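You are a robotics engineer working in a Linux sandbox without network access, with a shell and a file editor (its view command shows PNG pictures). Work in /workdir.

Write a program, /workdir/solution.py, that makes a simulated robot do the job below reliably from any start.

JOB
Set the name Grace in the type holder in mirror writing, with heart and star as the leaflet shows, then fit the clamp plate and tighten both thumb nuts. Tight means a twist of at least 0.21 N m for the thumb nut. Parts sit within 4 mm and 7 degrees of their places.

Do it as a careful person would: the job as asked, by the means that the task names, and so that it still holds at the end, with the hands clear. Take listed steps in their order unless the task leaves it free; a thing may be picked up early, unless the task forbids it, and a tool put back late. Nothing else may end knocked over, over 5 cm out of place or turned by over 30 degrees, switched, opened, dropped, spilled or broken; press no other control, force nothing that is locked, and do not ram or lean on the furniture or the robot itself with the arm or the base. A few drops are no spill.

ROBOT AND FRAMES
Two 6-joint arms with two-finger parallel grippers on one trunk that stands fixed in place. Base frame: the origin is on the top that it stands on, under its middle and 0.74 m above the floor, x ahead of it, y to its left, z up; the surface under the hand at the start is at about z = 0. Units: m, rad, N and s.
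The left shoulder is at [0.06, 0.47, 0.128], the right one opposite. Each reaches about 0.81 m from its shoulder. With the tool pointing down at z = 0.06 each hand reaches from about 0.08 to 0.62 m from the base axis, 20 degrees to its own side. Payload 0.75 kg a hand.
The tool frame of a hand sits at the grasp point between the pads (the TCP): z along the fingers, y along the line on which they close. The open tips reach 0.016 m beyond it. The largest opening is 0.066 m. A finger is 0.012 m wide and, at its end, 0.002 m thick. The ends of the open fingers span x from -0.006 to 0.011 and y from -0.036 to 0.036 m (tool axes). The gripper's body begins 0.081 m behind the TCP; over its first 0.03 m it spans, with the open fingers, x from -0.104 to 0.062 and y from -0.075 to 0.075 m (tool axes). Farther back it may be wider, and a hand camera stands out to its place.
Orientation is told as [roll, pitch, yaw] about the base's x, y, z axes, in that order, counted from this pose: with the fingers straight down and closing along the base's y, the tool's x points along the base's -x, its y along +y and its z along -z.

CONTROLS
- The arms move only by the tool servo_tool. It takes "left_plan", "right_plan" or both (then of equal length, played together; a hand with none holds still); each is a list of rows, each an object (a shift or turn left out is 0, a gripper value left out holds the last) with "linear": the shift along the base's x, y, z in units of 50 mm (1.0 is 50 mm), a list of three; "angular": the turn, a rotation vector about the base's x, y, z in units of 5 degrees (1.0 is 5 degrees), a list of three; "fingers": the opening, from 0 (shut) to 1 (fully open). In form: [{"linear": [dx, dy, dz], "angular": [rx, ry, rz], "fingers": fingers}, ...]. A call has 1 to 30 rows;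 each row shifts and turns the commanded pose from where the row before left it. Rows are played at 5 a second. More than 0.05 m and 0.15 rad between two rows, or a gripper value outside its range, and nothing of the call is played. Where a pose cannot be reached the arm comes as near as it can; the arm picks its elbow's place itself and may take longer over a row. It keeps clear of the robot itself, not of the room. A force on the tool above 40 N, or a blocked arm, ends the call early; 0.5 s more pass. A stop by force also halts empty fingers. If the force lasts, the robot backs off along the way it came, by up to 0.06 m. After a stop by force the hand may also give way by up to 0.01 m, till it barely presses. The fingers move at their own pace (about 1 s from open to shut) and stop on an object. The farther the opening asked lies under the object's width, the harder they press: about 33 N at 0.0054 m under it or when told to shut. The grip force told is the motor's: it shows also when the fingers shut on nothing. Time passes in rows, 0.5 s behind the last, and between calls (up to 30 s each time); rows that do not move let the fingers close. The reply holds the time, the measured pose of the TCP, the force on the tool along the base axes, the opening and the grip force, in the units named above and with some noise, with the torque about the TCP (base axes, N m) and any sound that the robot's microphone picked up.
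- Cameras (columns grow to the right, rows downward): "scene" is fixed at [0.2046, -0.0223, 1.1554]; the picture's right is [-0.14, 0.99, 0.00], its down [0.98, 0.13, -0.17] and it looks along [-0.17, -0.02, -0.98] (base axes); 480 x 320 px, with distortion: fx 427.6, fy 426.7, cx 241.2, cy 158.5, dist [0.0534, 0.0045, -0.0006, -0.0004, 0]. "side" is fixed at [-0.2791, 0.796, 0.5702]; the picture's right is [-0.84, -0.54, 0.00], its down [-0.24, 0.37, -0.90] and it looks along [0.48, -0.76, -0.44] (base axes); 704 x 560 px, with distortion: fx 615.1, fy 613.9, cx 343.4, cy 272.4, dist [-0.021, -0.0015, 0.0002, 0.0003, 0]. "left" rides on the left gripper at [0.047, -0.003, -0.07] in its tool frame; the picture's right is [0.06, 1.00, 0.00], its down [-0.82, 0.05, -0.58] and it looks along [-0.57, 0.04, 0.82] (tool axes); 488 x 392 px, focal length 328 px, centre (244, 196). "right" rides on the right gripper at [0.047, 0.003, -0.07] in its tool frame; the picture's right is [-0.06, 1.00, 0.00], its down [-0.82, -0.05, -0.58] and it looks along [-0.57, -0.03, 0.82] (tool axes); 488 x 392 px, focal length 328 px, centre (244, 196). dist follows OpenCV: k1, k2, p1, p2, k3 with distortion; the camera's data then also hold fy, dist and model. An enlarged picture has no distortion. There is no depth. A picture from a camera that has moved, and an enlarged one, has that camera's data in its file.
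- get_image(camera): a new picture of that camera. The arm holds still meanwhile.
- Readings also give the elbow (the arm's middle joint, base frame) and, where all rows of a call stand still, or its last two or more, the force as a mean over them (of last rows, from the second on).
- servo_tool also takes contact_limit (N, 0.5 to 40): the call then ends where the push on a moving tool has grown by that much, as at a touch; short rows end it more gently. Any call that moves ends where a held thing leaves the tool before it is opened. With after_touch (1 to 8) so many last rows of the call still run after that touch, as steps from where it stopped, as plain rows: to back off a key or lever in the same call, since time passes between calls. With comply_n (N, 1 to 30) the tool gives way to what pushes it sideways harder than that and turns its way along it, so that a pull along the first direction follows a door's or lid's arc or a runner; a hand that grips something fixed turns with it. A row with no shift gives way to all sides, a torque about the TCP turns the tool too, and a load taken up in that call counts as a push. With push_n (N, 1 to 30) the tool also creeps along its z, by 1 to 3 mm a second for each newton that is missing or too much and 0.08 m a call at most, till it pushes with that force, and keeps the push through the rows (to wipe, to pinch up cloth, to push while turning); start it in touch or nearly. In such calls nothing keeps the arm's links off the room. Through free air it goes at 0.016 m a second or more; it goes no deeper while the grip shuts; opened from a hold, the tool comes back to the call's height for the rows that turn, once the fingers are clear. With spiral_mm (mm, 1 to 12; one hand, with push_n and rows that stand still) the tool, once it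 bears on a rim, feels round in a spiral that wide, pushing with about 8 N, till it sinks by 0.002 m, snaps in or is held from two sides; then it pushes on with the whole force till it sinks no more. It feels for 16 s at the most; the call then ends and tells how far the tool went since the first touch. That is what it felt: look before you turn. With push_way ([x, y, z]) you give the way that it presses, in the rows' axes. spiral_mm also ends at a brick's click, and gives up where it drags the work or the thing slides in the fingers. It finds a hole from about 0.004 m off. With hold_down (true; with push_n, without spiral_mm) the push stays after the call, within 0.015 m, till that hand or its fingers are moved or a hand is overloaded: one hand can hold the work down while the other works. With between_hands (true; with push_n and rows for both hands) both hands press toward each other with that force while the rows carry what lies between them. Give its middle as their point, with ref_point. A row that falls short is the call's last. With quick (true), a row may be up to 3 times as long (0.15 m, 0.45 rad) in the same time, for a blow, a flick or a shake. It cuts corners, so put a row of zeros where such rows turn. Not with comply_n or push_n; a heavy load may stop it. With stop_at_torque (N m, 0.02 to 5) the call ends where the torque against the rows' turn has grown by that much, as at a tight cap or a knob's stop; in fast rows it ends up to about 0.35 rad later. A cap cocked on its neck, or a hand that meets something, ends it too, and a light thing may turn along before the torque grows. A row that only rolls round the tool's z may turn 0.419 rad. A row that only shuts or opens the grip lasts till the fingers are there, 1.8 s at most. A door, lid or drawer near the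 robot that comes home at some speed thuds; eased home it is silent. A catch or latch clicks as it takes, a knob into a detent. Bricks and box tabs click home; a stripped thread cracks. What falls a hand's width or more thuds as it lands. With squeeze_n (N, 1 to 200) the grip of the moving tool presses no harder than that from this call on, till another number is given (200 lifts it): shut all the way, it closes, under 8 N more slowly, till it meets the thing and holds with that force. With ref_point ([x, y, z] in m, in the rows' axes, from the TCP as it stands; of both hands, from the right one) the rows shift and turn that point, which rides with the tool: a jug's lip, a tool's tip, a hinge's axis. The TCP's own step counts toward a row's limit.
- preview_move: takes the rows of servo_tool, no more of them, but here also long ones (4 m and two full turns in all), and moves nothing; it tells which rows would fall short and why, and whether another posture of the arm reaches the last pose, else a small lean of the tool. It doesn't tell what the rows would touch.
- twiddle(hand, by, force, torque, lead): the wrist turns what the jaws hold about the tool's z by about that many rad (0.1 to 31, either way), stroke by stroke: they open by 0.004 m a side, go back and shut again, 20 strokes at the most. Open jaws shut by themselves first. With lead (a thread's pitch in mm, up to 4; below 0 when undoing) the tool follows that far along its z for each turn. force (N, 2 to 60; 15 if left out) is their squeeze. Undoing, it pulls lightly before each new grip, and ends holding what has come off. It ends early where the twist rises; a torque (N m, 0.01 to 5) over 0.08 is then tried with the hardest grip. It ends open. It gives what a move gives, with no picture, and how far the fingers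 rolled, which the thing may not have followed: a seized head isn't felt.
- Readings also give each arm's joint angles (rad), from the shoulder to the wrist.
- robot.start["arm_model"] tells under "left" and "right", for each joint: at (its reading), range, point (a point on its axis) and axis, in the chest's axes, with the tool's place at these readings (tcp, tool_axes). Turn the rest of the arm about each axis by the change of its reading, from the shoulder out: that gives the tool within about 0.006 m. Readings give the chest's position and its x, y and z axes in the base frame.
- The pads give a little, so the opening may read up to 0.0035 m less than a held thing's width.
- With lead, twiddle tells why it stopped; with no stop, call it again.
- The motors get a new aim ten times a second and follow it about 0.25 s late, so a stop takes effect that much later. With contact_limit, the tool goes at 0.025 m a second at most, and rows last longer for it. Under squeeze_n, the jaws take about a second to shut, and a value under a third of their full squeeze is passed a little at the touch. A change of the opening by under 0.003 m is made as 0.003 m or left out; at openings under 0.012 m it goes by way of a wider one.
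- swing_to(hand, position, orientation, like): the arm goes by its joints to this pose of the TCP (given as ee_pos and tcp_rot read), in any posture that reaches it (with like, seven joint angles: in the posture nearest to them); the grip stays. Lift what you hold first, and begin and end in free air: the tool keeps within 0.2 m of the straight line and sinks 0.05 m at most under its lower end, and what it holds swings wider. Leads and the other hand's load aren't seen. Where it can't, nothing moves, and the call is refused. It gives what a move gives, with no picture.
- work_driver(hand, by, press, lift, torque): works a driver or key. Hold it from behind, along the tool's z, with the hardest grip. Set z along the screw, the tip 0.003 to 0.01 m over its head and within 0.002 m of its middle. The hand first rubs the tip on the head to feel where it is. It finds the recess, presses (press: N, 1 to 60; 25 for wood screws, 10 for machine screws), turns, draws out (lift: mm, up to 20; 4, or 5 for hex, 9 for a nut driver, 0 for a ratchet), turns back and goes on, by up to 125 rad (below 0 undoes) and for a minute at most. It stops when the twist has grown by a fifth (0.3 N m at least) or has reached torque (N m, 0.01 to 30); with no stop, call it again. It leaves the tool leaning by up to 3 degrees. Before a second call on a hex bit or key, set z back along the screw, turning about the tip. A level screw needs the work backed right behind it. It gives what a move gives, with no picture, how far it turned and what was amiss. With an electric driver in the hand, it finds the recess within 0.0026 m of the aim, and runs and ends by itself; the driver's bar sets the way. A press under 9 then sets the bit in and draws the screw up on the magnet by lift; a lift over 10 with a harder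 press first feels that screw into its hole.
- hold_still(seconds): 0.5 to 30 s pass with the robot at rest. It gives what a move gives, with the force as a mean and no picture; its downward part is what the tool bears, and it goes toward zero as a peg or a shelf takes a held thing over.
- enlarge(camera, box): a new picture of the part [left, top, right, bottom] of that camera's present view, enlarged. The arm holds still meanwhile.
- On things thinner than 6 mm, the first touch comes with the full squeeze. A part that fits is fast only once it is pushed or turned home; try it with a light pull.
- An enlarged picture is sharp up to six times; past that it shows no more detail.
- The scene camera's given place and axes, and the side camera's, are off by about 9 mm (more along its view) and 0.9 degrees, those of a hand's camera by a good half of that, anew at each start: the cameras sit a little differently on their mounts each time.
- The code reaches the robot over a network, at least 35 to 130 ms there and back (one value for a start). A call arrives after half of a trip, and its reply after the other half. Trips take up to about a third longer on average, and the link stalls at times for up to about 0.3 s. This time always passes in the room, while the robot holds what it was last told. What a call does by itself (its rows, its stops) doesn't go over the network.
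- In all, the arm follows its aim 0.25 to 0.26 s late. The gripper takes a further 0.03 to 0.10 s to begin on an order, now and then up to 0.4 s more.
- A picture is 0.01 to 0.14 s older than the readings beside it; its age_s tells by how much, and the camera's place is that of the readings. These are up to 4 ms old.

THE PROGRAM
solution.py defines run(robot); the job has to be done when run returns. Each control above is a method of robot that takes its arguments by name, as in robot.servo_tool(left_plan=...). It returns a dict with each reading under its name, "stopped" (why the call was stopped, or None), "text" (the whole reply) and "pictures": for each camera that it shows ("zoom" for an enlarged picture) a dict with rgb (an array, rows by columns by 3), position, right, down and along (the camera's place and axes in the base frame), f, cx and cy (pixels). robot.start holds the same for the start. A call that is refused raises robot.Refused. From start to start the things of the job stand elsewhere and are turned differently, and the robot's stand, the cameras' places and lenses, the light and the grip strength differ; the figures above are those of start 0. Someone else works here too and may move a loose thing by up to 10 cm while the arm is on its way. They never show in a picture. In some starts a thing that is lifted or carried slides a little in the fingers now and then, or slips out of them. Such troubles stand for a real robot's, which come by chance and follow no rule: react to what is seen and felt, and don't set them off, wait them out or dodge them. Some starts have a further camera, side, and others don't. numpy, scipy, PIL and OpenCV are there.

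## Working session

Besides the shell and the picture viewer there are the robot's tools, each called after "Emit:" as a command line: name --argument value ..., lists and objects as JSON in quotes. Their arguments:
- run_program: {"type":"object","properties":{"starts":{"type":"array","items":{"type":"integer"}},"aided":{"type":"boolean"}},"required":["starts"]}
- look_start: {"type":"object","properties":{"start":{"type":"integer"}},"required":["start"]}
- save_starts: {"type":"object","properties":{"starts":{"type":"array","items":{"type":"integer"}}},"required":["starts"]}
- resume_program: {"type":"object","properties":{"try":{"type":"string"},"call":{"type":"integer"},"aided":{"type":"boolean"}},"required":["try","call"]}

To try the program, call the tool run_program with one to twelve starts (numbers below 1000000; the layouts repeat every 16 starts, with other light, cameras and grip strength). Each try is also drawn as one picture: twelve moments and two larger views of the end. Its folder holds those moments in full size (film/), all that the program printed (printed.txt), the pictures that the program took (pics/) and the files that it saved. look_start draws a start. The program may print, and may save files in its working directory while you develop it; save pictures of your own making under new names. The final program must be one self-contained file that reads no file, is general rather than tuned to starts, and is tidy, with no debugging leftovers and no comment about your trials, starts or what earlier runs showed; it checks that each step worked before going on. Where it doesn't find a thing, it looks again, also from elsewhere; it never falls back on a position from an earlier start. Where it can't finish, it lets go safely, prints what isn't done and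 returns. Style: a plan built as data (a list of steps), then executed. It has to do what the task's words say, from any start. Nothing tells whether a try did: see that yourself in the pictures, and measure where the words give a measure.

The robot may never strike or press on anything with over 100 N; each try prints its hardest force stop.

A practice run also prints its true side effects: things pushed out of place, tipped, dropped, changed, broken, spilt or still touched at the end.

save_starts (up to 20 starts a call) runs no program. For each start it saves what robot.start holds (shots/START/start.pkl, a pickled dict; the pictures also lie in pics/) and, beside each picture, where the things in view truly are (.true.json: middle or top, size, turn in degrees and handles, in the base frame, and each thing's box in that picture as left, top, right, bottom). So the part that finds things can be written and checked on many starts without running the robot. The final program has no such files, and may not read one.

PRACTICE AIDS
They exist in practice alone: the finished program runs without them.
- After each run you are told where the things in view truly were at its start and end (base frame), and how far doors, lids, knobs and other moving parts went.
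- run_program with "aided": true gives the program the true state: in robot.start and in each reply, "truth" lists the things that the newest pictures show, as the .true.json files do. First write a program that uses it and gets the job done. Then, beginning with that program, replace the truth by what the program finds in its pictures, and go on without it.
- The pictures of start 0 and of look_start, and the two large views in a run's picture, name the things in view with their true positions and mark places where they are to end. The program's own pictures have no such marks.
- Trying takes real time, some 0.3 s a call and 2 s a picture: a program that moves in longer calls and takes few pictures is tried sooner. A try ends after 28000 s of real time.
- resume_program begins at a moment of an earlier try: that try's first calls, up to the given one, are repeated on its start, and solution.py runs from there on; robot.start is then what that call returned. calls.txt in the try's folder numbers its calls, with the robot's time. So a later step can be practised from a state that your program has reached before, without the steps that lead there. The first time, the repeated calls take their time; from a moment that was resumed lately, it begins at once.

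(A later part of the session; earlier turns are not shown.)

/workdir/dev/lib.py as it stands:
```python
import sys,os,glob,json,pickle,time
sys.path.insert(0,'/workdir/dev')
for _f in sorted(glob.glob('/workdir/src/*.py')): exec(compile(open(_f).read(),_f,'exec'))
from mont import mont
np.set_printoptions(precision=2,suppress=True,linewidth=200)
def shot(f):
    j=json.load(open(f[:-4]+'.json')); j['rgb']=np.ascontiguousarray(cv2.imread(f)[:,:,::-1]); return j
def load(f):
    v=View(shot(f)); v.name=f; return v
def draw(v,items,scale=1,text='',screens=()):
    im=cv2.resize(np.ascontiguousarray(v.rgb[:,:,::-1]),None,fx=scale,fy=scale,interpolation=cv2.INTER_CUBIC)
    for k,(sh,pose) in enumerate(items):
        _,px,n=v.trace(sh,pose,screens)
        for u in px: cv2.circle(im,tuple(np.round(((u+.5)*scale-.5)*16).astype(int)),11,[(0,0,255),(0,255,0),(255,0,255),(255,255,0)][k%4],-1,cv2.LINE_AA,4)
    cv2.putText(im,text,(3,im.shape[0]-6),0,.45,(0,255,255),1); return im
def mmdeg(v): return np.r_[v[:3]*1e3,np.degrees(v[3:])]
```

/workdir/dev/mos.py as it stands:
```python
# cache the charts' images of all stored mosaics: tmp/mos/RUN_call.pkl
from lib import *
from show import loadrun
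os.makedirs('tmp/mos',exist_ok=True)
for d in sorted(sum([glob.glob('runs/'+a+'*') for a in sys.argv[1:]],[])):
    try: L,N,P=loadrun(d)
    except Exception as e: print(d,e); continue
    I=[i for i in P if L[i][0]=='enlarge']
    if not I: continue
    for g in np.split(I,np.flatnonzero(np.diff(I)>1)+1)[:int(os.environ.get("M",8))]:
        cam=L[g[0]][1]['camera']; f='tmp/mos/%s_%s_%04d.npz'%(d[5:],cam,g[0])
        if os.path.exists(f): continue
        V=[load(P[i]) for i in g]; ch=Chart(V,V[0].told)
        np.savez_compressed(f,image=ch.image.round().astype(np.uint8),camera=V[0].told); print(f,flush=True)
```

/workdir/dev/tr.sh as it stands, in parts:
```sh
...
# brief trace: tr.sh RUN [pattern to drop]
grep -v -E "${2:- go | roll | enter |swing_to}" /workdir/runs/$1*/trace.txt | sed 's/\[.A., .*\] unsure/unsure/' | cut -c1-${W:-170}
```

Emit:
run_program --starts '[141,147,144,150]' --aided true

```text
start 141: the program ran to its end; ended at 1554 s after 1424 calls; force stops 0; side effects: none; picture: runs/050_start141/film.png
truly, at the start (base frame, m): star type middle [0.233, -0.003, 0.017], turned -59.0 degrees; letter e type middle [0.221, 0.119, 0.017], turned -62.0 degrees; letter c type middle [0.322, 0.051, 0.017], turned -59.0 degrees; letter a type middle [0.266, 0.145, 0.017], turned -62.0 degrees; letter r type middle [0.177, 0.092, 0.017], turned -62.0 degrees; letter g type middle [0.25, 0.071, 0.017], turned -56.0 degrees; heart type middle [0.205, 0.045, 0.017], turned -56.0 degrees; clamp plate middle [0.433, -0.333, 0.016], turned 76.0 degrees; thumb nut middle [0.207, -0.167, 0.008], turned 159.0 degrees; thumb nut middle [0.204, -0.456, 0.008], turned 60.0 degrees; letter b type middle [0.294, 0.098, 0.017], turned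 -56.0 degrees; letter k type middle [0.278, 0.024, 0.017], turned -59.0 degrees; type holder middle [0.3, -0.263, 0.024], turned -90.0 degrees; type case middle [0.25, 0.071, 0.004], turned -59.0 degrees; plate rest middle [0.454, -0.314, 0.007], turned -91.0 degrees; leaflet middle [0.614, -0.282, 0.133], turned -92.0 degrees
truly, at the end (base frame, m): star type middle [0.3, -0.146, 0.03], turned -90.0 degrees; letter e type middle [0.294, -0.172, 0.034], turned -90.0 degrees; letter c type middle [0.322, 0.051, 0.017], turned -59.0 degrees; letter a type middle [0.266, 0.145, 0.017], turned -62.0 degrees; letter r type middle [0.177, 0.092, 0.017], turned -62.0 degrees; letter g type middle [0.25, 0.071, 0.017], turned -56.0 degrees; heart type middle [0.205, 0.045, 0.017], turned -56.0 degrees; clamp plate middle [0.433, -0.333, 0.016], turned 76.0 degrees; thumb nut middle [0.207, -0.167, 0.008], turned 159.0 degrees; thumb nut middle [0.204, -0.456, 0.008], turned 60.0 degrees; type holder middle [0.3, -0.262, 0.024], turned -90.0 degrees; letter b type middle [0.294, 0.098, 0.017], turned -56.0 degrees; type case middle [0.25, 0.071, 0.004], turned -59.0 degrees; plate rest middle [0.454, -0.314, 0.007], turned -91.0 degrees; letter k type middle [0.278, 0.024, 0.017], turned -59.0 degrees; leaflet middle [0.614, -0.282, 0.133], turned -92.0 degrees
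53 t72 ## set the type star: dropped on purpose at [-43.  -0.   7.]
161 t195 ## set the type E: dropped on purpose at [-29.   2.  21.]
302 t342 ## set the type E: cannot find E
442 t492 ## set the type E: cannot find E
582 t642 ## set the type E: cannot find E
722 t793 ## set the type E: cannot find E
862 t941 ## set the type E: cannot find E
1002 t1088 ## set the type E: cannot find E
1142 t1239 ## set the type E: cannot find E
1282 t1390 ## set the type E: cannot find E
1422 t1540 ## set the type E: cannot find E
1424 t1554 ## Not done: set the type E; set the type C; set the type A; set the type R; set the type G; measure the gap that is left; set the type heart; measure the row; fit the clamp plate; screw on the far nut; screw 
calls 1425 time 1553.5 cpu 638.4

start 147: the program ran to its end; ended at 2527 s after 1726 calls; force stops 0; side effects: none; picture: runs/050_start147/film.png
truly, at the start (base frame, m): star type middle [0.178, 0.11, 0.017], turned -118.0 degrees; letter e type middle [0.275, 0.184, 0.017], turned -121.0 degrees; letter c type middle [0.27, 0.062, 0.017], turned -118.0 degrees; letter a type middle [0.321, 0.159, 0.017], turned -121.0 degrees; letter r type middle [0.229, 0.208, 0.017], turned -121.0 degrees; letter g type middle [0.25, 0.135, 0.017], turned -115.0 degrees; heart type middle [0.204, 0.159, 0.017], turned -115.0 degrees; clamp plate middle [0.339, -0.271, 0.017], turned -101.0 degrees; thumb nut middle [0.131, -0.365, 0.008], turned 163.0 degrees; thumb nut middle [0.423, -0.184, 0.008], turned 30.0 degrees; letter b type middle [0.296, 0.111, 0.017], turned -115.0 degrees; type holder middle [0.25, -0.213, 0.024], turned -90.0 degrees; type case middle [0.25, 0.135, 0.004], turned -118.0 degrees; letter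 k type middle [0.224, 0.086, 0.017], turned -118.0 degrees; plate rest middle [0.339, -0.271, 0.007], turned -101.0 degrees; leaflet middle [0.569, -0.225, 0.133], turned -90.0 degrees
truly, at the end (base frame, m): star type middle [0.25, -0.096, 0.03], turned -90.0 degrees; letter e type middle [0.25, -0.114, 0.03], turned -90.0 degrees; letter c type middle [0.251, -0.13, 0.033], turned -90.0 degrees; letter a type middle [0.25, -0.148, 0.033], turned -90.0 degrees; letter r type middle [0.25, -0.167, 0.03], turned -90.0 degrees; letter g type middle [0.25, -0.185, 0.03], turned -90.0 degrees; heart type middle [0.25, -0.204, 0.03], turned -90.0 degrees; clamp plate middle [0.25, -0.149, 0.034], turned -90.0 degrees; thumb nut middle [0.131, -0.365, 0.008], turned 163.0 degrees; thumb nut middle [0.423, -0.184, 0.008], turned 30.0 degrees; type holder middle [0.25, -0.212, 0.024], turned -90.0 degrees; plate rest middle [0.339, -0.271, 0.007], turned -101.0 degrees; leaflet middle [0.569, -0.225, 0.133], turned -90.0 degrees; letter k type middle [0.225, 0.086, 0.017], turned -117.0 degrees
71 t104 ## set the type star: dropped on purpose at [-48.  -0.   2.]
164 t235 ## set the type E: dropped on purpose at [-26.  -1.  26.]
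439 t675 ## set the type C: dropped on purpose at [-82. -35.  38.]
510 t770 ## set the type A: dropped on purpose at [-219. -113.   31.]
727 t1109 ## set the type R: dropped on purpose at [-150.  -92.  -15.]
880 t1302 ## set the type G: dropped on purpose at [44. -0. 27.]
922 t1377 ## set the type G: G on its end is not where it was
960 t1438 ## set the type G: G on its end is not where it was
999 t1505 ## set the type G: G on its end is not where it was
1237 t1882 ## set the type heart: dropped on purpose at [-35. -22.  37.]
1426 t2184 ## fit the clamp plate: dropped on purpose at [-0. -0. 19.]
1474 t2266 ## fit the clamp plate: plate is not seen in the hand
1502 t2297 ## fit the clamp plate: plate does not sit right
1542 t2338 ## fit the clamp plate: the plate does not go over the types
1568 t2363 ## fit the clamp plate: the plate does not go over the types
1596 t2390 ## fit the clamp plate: the plate does not go over the types
1620 t2411 ## fit the clamp plate: the plate does not go over the types
1644 t2433 ## fit the clamp plate: the plate does not go over the types
1668 t2455 ## fit the clamp plate: the plate does not go over the types
1696 t2481 ## fit the clamp plate: the plate does not go over the types
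1726 t2527 ## Not done: fit the clamp plate; screw on the far nut; screw on the near nut; tighten the far nut; tighten the near nut
calls 1727 time 2527.0 cpu 414.6

start 144: the program ran to its end; ended at 1928 s after 1721 calls; force stops 0; side effects: none; picture: runs/050_start144/film.png
truly, at the start (base frame, m): star type middle [0.094, 0.135, 0.017], turned -64.0 degrees; letter e type middle [0.092, 0.256, 0.017], turned -67.0 degrees; letter c type middle [0.187, 0.18, 0.017], turned -64.0 degrees; letter a type middle [0.139, 0.279, 0.017], turned -67.0 degrees; letter r type middle [0.046, 0.234, 0.017], turned -67.0 degrees; letter g type middle [0.117, 0.207, 0.017], turned -61.0 degrees; heart type middle [0.07, 0.184, 0.017], turned -61.0 degrees; clamp plate middle [-0.099, -0.104, 0.003], turned 4.0 degrees; thumb nut middle [0.219, 0.017, 0.008], turned -115.0 degrees; thumb nut middle [-0.035, -0.212, 0.008], turned -129.0 degrees; foil reel middle [0.45, -0.72, 0.03], turned -83.0 degrees; leaflet middle [0.361, -0.172, 0.133], turned -91.0 degrees; plate rest middle [0.21, -0.27, 0.007], turned -90.0 degrees; letter b type middle [0.163, 0.23, 0.017], turned -61.0 degrees; notebook middle [0.45, 0.52, 0.007], turned -97.0 degrees; type case middle [0.117, 0.207, 0.004], turned -64.0 degrees
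truly, at the end (base frame, m): star type middle [0.101, -0.046, 0.03], turned -90.0 degrees; letter e type middle [0.101, -0.064, 0.03], turned -90.0 degrees; letter c type middle [0.1, -0.092, 0.03], turned -87.0 degrees; letter a type middle [0.139, 0.279, 0.017], turned -67.0 degrees; letter r type middle [0.046, 0.234, 0.017], turned -67.0 degrees; letter g type middle [0.117, 0.207, 0.017], turned -61.0 degrees; heart type middle [0.07, 0.184, 0.017], turned -61.0 degrees; clamp plate middle [-0.099, -0.104, 0.003], turned 4.0 degrees; thumb nut middle [0.219, 0.017, 0.008], turned -115.0 degrees; thumb nut middle [-0.035, -0.212, 0.008], turned -129.0 degrees; plate rest middle [0.21, -0.27, 0.007], turned -90.0 degrees; letter b type middle [0.163, 0.23, 0.017], turned -61.0 degrees; type case middle [0.117, 0.207, 0.004], turned -64.0 degrees; letter k type middle [0.141, 0.157, 0.017], turned -64.0 degrees; leaflet middle [0.361, -0.172, 0.133], turned -91.0 degrees; type holder middle [0.1, -0.162, 0.024], turned -90.0 degrees
82 t107 ## set the type star: dropped on purpose at [-43.  -1.  12.]
230 t262 ## set the type E: dropped on purpose at [-141.   81.   26.]
361 t424 ## set the type C: the right arm was stopped: stopped in row 4 (right hand): the held thing left the tool; the commanded pose is now the measured one
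518 t646 ## set the type C: dropped on purpose at [-11.  -0.  23.]
669 t802 ## set the type C: cannot find C
819 t959 ## set the type C: cannot find C
969 t1116 ## set the type C: cannot find C
1119 t1277 ## set the type C: cannot find C
1269 t1437 ## set the type C: cannot find C
1419 t1598 ## set the type C: cannot find C
1569 t1756 ## set the type C: cannot find C
1719 t1914 ## set the type C: cannot find C
1721 t1928 ## Not done: set the type C; set the type A; set the type R; set the type G; measure the gap that is left; set the type heart; measure the row; fit the clamp plate; screw on the far nut; screw on the near nut;
calls 1722 time 1928.0 cpu 658.1

start 150: the program ran to its end; ended at 2192 s after 1738 calls; force stops 0; side effects: none; picture: runs/050_start150/film.png
truly, at the start (base frame, m): star type middle [0.213, 0.08, 0.017], turned -111.0 degrees; letter e type middle [0.3, 0.165, 0.017], turned -114.0 degrees; letter c type middle [0.31, 0.044, 0.017], turned -111.0 degrees; letter a type middle [0.349, 0.147, 0.017], turned -114.0 degrees; letter r type middle [0.252, 0.183, 0.017], turned -114.0 degrees; letter g type middle [0.281, 0.114, 0.017], turned -108.0 degrees; heart type middle [0.232, 0.132, 0.017], turned -108.0 degrees; clamp plate middle [0.354, -0.367, 0.016], turned 103.0 degrees; thumb nut middle [0.086, -0.197, 0.008], turned 130.0 degrees; thumb nut middle [0.424, -0.107, 0.008], turned 77.0 degrees; letter b type middle [0.33, 0.095, 0.017], turned -108.0 degrees; type case middle [0.281, 0.114, 0.004], turned -111.0 degrees; letter k type middle [0.262, 0.062, 0.017], turned -111.0 degrees; type holder middle [0.25, -0.213, 0.024], turned -90.0 degrees; leaflet middle [0.566, -0.262, 0.133], turned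 -86.0 degrees; plate rest middle [0.333, -0.337, 0.007], turned -97.0 degrees
truly, at the end (base frame, m): star type middle [0.251, -0.096, 0.03], turned -90.0 degrees; letter e type middle [0.251, -0.113, 0.03], turned -90.0 degrees; letter c type middle [0.251, -0.129, 0.03], turned -90.0 degrees; letter a type middle [0.251, -0.147, 0.03], turned -90.0 degrees; letter r type middle [0.251, -0.165, 0.03], turned -90.0 degrees; letter g type middle [0.251, -0.182, 0.03], turned -90.0 degrees; heart type middle [0.251, -0.203, 0.037], turned -89.0 degrees; clamp plate middle [0.354, -0.367, 0.016], turned 103.0 degrees; thumb nut middle [0.086, -0.197, 0.008], turned 130.0 degrees; thumb nut middle [0.424, -0.107, 0.008], turned 77.0 degrees; type holder middle [0.25, -0.212, 0.024], turned -90.0 degrees; plate rest middle [0.333, -0.337, 0.007], turned -97.0 degrees; type case middle [0.281, 0.114, 0.004], turned -111.0 degrees; letter b type middle [0.33, 0.095, 0.017], turned -108.0 degrees; letter k type middle [0.262, 0.062, 0.017], turned -111.0 degrees; leaflet middle [0.566, -0.262, 0.133], turned -86.0 degrees
48 t69 ## set the type star: dropped on purpose at [-208.  -44.   33.]
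98 t144 ## set the type star: star is not where it was
173 t247 ## set the type E: dropped on purpose at [-144.  -86.  -14.]
267 t373 ## set the type C: dropped on purpose at [-110. -111.   34.]
355 t494 ## set the type A: dropped on purpose at [-60. -19.  37.]
429 t590 ## set the type R: dropped on purpose at [-147.  -85.  -17.]
531 t724 ## set the type G: dropped on purpose at [ -1. -89.  41.]
637 t869 ## set the type heart: dropped on purpose at [59. -0. 23.]
679 t931 ## set the type heart: the right arm was stopped: stopped in row 5 (right hand): the held thing left the tool; the commanded pose is now the measured one
812 t1081 ## set the type heart: cannot find heart
944 t1236 ## set the type heart: cannot find heart
1076 t1395 ## set the type heart: cannot find heart
1208 t1554 ## set the type heart: cannot find heart
1340 t1712 ## set the type heart: cannot find heart
1472 t1869 ## set the type heart: cannot find heart
1604 t2026 ## set the type heart: cannot find heart
1736 t2178 ## set the type heart: cannot find heart
1738 t2192 ## Not done: set the type heart; measure the row; fit the clamp plate; screw on the far nut; screw on the near nut; tighten the far nut; tighten the near nut
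calls 1739 time 2191.9 cpu 654.1
```

```bash
cd /workdir; for s in 141 144 150; do grep -n "##\|take_in" runs/050_start$s/trace.txt | sed 's/\[.A., .*\] unsure/unsure/;s/\[.B., .*\] unsure/unsure/' | cut -c1-120 | grep -B3 -m1 "cannot find" | head -1; done; M=16 timeout 500 python3 dev/mos.py 050 | wc -l; ls tmp/mos | grep "050.*scene" | tr '\n' ' '
```

```text
56:276 t316   take_in unsure set() room [0.06 0.15] [array([ 0.15, -0.04]), array([0.4 , 0.33])] 
125:643 t774   take_in unsure set() room [0.03 0.16] [array([ 0.23, -0.03]), array([0.37, 0.27])] 
208:786 t1054   take_in unsure set() room [0.05 0.15] [array([ 0.16, -0.  ]), array([0.34, 0.36])] 
64
050_start141_scene_0006.npz 050_start141_scene_0063.npz 050_start141_scene_0171.npz 050_start141_scene_0193.npz 050_start141_scene_0311.npz 050_start141_scene_0333.npz 050_start144_scene_0006.npz 050_start144_scene_0092.npz 050_start144_scene_0119.npz 050_start144_scene_0240.npz 050_start144_scene_0371.npz 050_start144_scene_0470.npz 050_start144_scene_0528.npz 050_start144_scene_0555.npz 050_start147_scene_0006.npz 050_start147_scene_0087.npz 050_start147_scene_0174.npz 050_start147_scene_0211.npz 050_start147_scene_0353.npz 050_start147_scene_0449.npz 050_start147_scene_0520.npz 050_start147_scene_0652.npz 050_start147_scene_0737.npz 050_start147_scene_0756.npz 050_start147_scene_0890.npz 050_start147_scene_0931.npz 050_start147_scene_0969.npz 050_start150_scene_0006.npz 050_start150_scene_0058.npz 050_start150_scene_0107.npz 050_start150_scene_0183.npz 050_start150_scene_0277.npz 050_start150_scene_0365.npz 050_start150_scene_0445.npz 050_start150_scene_0541.npz 050_start150_scene_0647.npz 050_start150_scene_0689.npz 050_start150_scene_0707.npz 
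```

```bash
cd /workdir && wc -l src/*.py && cat build.sh && cat src/70_survey.py
```

```text
   91 src/10_geometry.py
   91 src/20_shapes.py
  170 src/30_vision.py
  143 src/40_parts.py
   88 src/50_map.py
  225 src/60_arm.py
  179 src/70_survey.py
  696 src/80_job.py
 1683 total
#!/bin/sh
# ./build.sh            final program;  ./build.sh dev [extra files]   with logging
cd /workdir
if [ "$1" = dev ]; then shift; cat src/*.py "$@" dev/tail.py > solution.py; else cat src/*.py > solution.py; fi
python3 -m py_compile solution.py && wc -l solution.py


# ------------------------------------------------------------------ finding things on the table

CHART, CHART_SIZE = shift(0.2, 0, 24 * MM), (280, 420)
COARSE, FINE = 3 * MM, 0.75 * MM

# How things look from above: each area has its colour, its outline and the outline of what is left out of it.
SKETCHES = {
    "holder": [("red", oblong(70 * MM, 14 * MM) + (195 * MM, 0), None),
               ("teal", oblong(250 * MM, 68 * MM), oblong(*HOLDER_SIZE))],
    "plate": [("blue", oblong(*PLATE_SIZE), oblong(*PLATE_WINDOW)),
              ("not blue", oblong(120 * MM, 12 * MM), None),
              ("not blue", oblong(250 * MM, 62 * MM), oblong(*PLATE_SIZE))],
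    "nut": [("black", ring(12 * MM), None), ("ground", ring(25 * MM), ring(18 * MM)),
            ("not black", ring(22 * MM), ring(17 * MM))],
    "type": [("not ground", ring(9 * MM), None), ("ground", ring(31 * MM), ring(23 * MM))],
    "fallen type": [("brass", ring(9 * MM), None), ("not brass", ring(19 * MM), ring(15 * MM))],
    "fallen nut": [("black", ring(6 * MM), None), ("not black", ring(21 * MM), ring(16 * MM))],
}
# Glyphs that any bright spot resembles have to match this well.
PLAIN_GLYPHS = {"heart": 0.77, "star": 0.75}


def enlargements(robot, camera, whole, pose):
    """Enlarged pictures that together show what the whole view, from this pose, holds of the working area."""
    size = np.array(whole.clear.shape[::-1])
    count = math.ceil(np.clip(pose[2, 3] / whole.focal / FINE, 3, 5))
    x, y = np.meshgrid(*(np.linspace(-0.47, 0.47, 24) * cells * COARSE for cells in CHART_SIZE))
    pixels = whole.project(apply(invert(pose) @ CHART, np.dstack([x, y, 0 * x]).reshape(-1, 3)))
    for tile in np.unique(pixels[whole.shows(pixels)] * count // size, axis=0):
        corners = np.clip(np.array([tile, tile + 1]) * size / count + [[-2], [2]], 0, size)
        yield View(robot.enlarge(camera=camera, box=corners.round().astype(int).ravel().tolist())["pictures"]["zoom"])


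def paint(size, grain, outer, inner=None):
    """A square mask of the area between two outlines."""
    mask = np.zeros((size, size), np.uint8)
    for outline, value in ((outer, 255), (inner, 0)):
        if outline is not None:
            cv2.fillPoly(mask, [np.round((outline / grain + (size - 1) / 2) * 16).astype(np.int32)], value, shift=4)
    return mask.astype(np.float32) / 255


def face_of(name):
    """A type's top as a small picture: the bright glyph on its dark ground, with a grey margin."""
    outline, *holes = TYPES[name].loops
    ground, glyph = (paint(192, FINE / 6, shape) for shape in (oblong(TYPES[name].width - MM, TYPE_BODY - MM), outline))
    face = 0.45 * (1 - ground) + glyph - sum(paint(192, FINE / 6, hole) for hole in holes)
    return cv2.GaussianBlur(cv2.resize(face, (32, 32), interpolation=cv2.INTER_AREA), (0, 0), 0.7)


def against_table(image, middle):
    """How much redder, bluer and lighter than the table each cell is. Most of the middle part is bare table.
    An overexposed channel is made up from the next one, by the colour of the table where it lies in shade."""
    logs, clipped = np.log(image + 8), image > 248
    light, whole = logs.mean(2), middle & ~clipped.any(2)
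    usual = np.quantile(light[middle], 0.75)
    if clipped[middle, 2].mean() < 0.3:
        clipped &= ~clipped[..., 2:]
    table = np.median(logs[whole & (light >= min(usual - 0.15, np.quantile(light[whole], 0.95)))], axis=0)
    for channel in (1, 0):
        restored = np.maximum(logs[..., channel], logs[..., channel + 1] + table[channel] - table[channel + 1])
        logs[..., channel] = np.where(clipped[..., channel], restored, logs[..., channel])
    red, green, blue = np.moveaxis(logs - table, 2, 0)
    return red - green, blue - green, logs.mean(2) - np.quantile(logs.mean(2)[middle], 0.75)


class Chart:
    """Pictures taken from one camera pose, laid flat on the table, with a map for each kind of colour."""

    def __init__(self, views, camera):
        self.eye, size = camera[:3, 3], tuple(round(cells * COARSE / FINE) for cells in CHART_SIZE)
        self.image = np.zeros((*size[::-1], 3), np.float32)
        for view in views:
            image, clear = view.flatten(invert(camera) @ CHART, size, FINE)
            self.image[clear] = image[clear]
        self.places = self.place_of(np.dstack(np.meshgrid(*map(np.arange, CHART_SIZE))))
        cells = cv2.resize(self.image, CHART_SIZE, interpolation=cv2.INTER_AREA)
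        shown = cells.mean(2) > 1
        red, blue, light = against_table(cells, shown & (abs(self.places[..., 0] - 0.15) < 0.2))
        kinds = {"table": (abs(red) < 0.06) & (blue > -0.08) & (blue < 0.045) & (light > -0.75),
                 "wood": (red - blue > 0.15) & (red > 0) & (red < 0.3) & (blue > -0.36) & (blue < 0) & (light > -0.9),
                 "red": (red > 0.45) & (blue > -0.15), "teal": (red < -0.16) & (blue < -0.9 * red),
                 "blue": (blue - red > 0.3) & (blue > 0.2) & (blue > -0.9 * red),
                 "brass": (red > 0) & (blue < -0.55)}
        kinds["black"] = (light < -0.77) & (blue > -0.03) & ~(kinds["teal"] | kinds["blue"] | kinds["red"])
        kinds["ground"] = kinds["table"] | kinds["wood"]
        kinds.update({"not " + kind: ~mask for kind, mask in kinds.items()})
        self.kinds = {kind: (mask & shown).astype(np.float32) for kind, mask in kinds.items()}
        self.holder = list(self.matches("holder", np.arange(180) * 2 * DEG, 0.2, 1))

    @staticmethod
    def place_of(cells):
        flat = (np.asarray(cells) - (np.array(CHART_SIZE) - 1) / 2) * COARSE
        return apply(CHART, np.insert(flat, 2, 0, axis=-1))

    def share(self, kind, outer, inner, yaw=0.0):
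        """For each cell, how much of this area round it has this kind of colour."""
        turned = [None if outline is None else outline @ spin(Z, -yaw)[:2, :2] for outline in (outer, inner)]
        mask = paint(2 * math.ceil(abs(turned[0]).max() / COARSE) + 1, COARSE, *turned)
        return cv2.filter2D(self.kinds[kind], -1, mask / mask.sum(), borderType=cv2.BORDER_CONSTANT)

    def matches(self, sketch, yaws, least, most):
        """Cell and yaw of the best matches with a sketch."""
        scores = np.array([np.prod([self.share(*area, yaw) for area in SKETCHES[sketch]], axis=0) for yaw in yaws])
        best = scores.max(0)
        for _ in range(most):
            _, score, _, (column, row) = cv2.minMaxLoc(best)
            if score < least:
                return
            cv2.circle(best, (column, row), 8, 0, -1)
            yield np.array([column, row]), yaws[scores[:, row, column].argmax()]

    def stand(self, cell, yaw, floor, height):
        """The pose of a thing whose top, at this height over its floor, shows in this cell."""
        ray = self.place_of(cell) - self.eye
        return level(self.eye + ray * (floor + height - self.eye[2]) / ray[2] - height * Z, yaw)

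    def floor_at(self, cell):
        """The level on which a thing in this cell stands: the wooden case or the table."""
        column, row = np.round(cell).astype(int)
        return CASE_FLOOR * (self.share("wood", ring(28 * MM), ring(18 * MM))[row, column] > 0.4)

    def holders(self):
        return [self.stand(*match, HOLDER_LEVEL, -10 * MM) for match in self.holder]

    def plates(self):
        return [self.stand(*match, 8 * MM, PLATE_HEIGHT)
                for match in self.matches("plate", np.arange(90) * 2 * DEG, 0.35, 1)]

    def patches(self, sketch, least, most):
        """The places of small things that match a sketch."""
        return [self.stand(cell, 90 * DEG, self.floor_at(cell), 13 * MM)
                for cell, _ in self.matches(sketch, [0.0], least, most)]

    def glyphs(self):
        """The matches with a type's face near the places where a type may be: margin, name, cell and yaw."""
        faces, bright = {name: face_of(name) for name in TYPES}, self.image[..., :2].sum(2)
        dither = np.indices((80, 80), np.float32).sum(0) % 2 * 10
        cells = [(cell, 0.7) for cell, _ in self.matches("type", [0.0], 0.3, 90)]
        cells += [(cell + spin(Z, yaw)[:2, :2] @ offset * MM / COARSE, 0.8) for cell, yaw in self.holder
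                  for offset in product(range(-110, 111, 20), (-12, 12))]
        for yaw in np.arange(72) * 5 * DEG:
            turn = spin(Z, yaw)[:2, :2]
            for cell, least in cells:
                corner = (cell + 0.5) * COARSE / FINE - 0.5 - turn @ (39.5, 39.5)
                patch = cv2.warpAffine(bright, np.c_[turn, corner], (80, 80), flags=BACKWARD) + dither
                for name, face in faces.items():
                    _, score, _, at = cv2.minMaxLoc(cv2.matchTemplate(patch, face, cv2.TM_CCOEFF_NORMED))
                    margin = score - max(least, PLAIN_GLYPHS.get(name, 0))
                    if margin > 0:
                        yield margin, name, cell + turn @ np.subtract(at, 24) * FINE / COARSE, yaw

    def types(self):
        """The pose of each type, told from the others by its glyph."""
        found, taken = {}, []
        for _, name, cell, yaw in sorted(self.glyphs(), key=lambda match: -match[0]):
            if all(math.dist(cell, other) * COARSE > 11 * MM for other in taken):
                taken.append(cell)
                found.setdefault(name, self.stand(cell, yaw, self.floor_at(cell), TYPE_HEIGHT))
        return found

    def way_out(self, pose):
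        """The direction in which most of the open ground near a thing lies."""
        offsets = (self.places - pose[:3, 3]) * (1, 1, 0)
        ground = self.kinds["wood" if abs(pose[2, 3] - CASE_FLOOR) < 3 * MM else "table"] > 0
        return unit(offsets[ground & (np.linalg.norm(offsets, axis=2) < 55 * MM)].sum(0))

    def free_spot(self, shoulders, enough):
        """A place on the bare table that these arms reach well, with enough room if possible, and that room."""
        bare = cv2.medianBlur(self.kinds["table"].astype(np.uint8), 3)
        room = cv2.distanceTransform(bare, cv2.DIST_L2, 5) * COARSE
        from_trunk = np.linalg.norm(self.places[..., :2], axis=2) - 0.1
        stretch = np.max([np.linalg.norm(self.places - shoulder, axis=2) for shoulder in shoulders], axis=0)
        strain = 0.1 * abs(stretch - 0.36) + np.maximum(stretch - (REACH - 40 * MM), 0)
        merit = np.minimum(np.minimum(room, from_trunk), enough) - strain - (self.places[..., 0] < 0.1)
        row, column = np.unravel_index(merit.argmax(), merit.shape)
        return self.stand((column, row), -90 * DEG, 0, 0), room[row, column]
```

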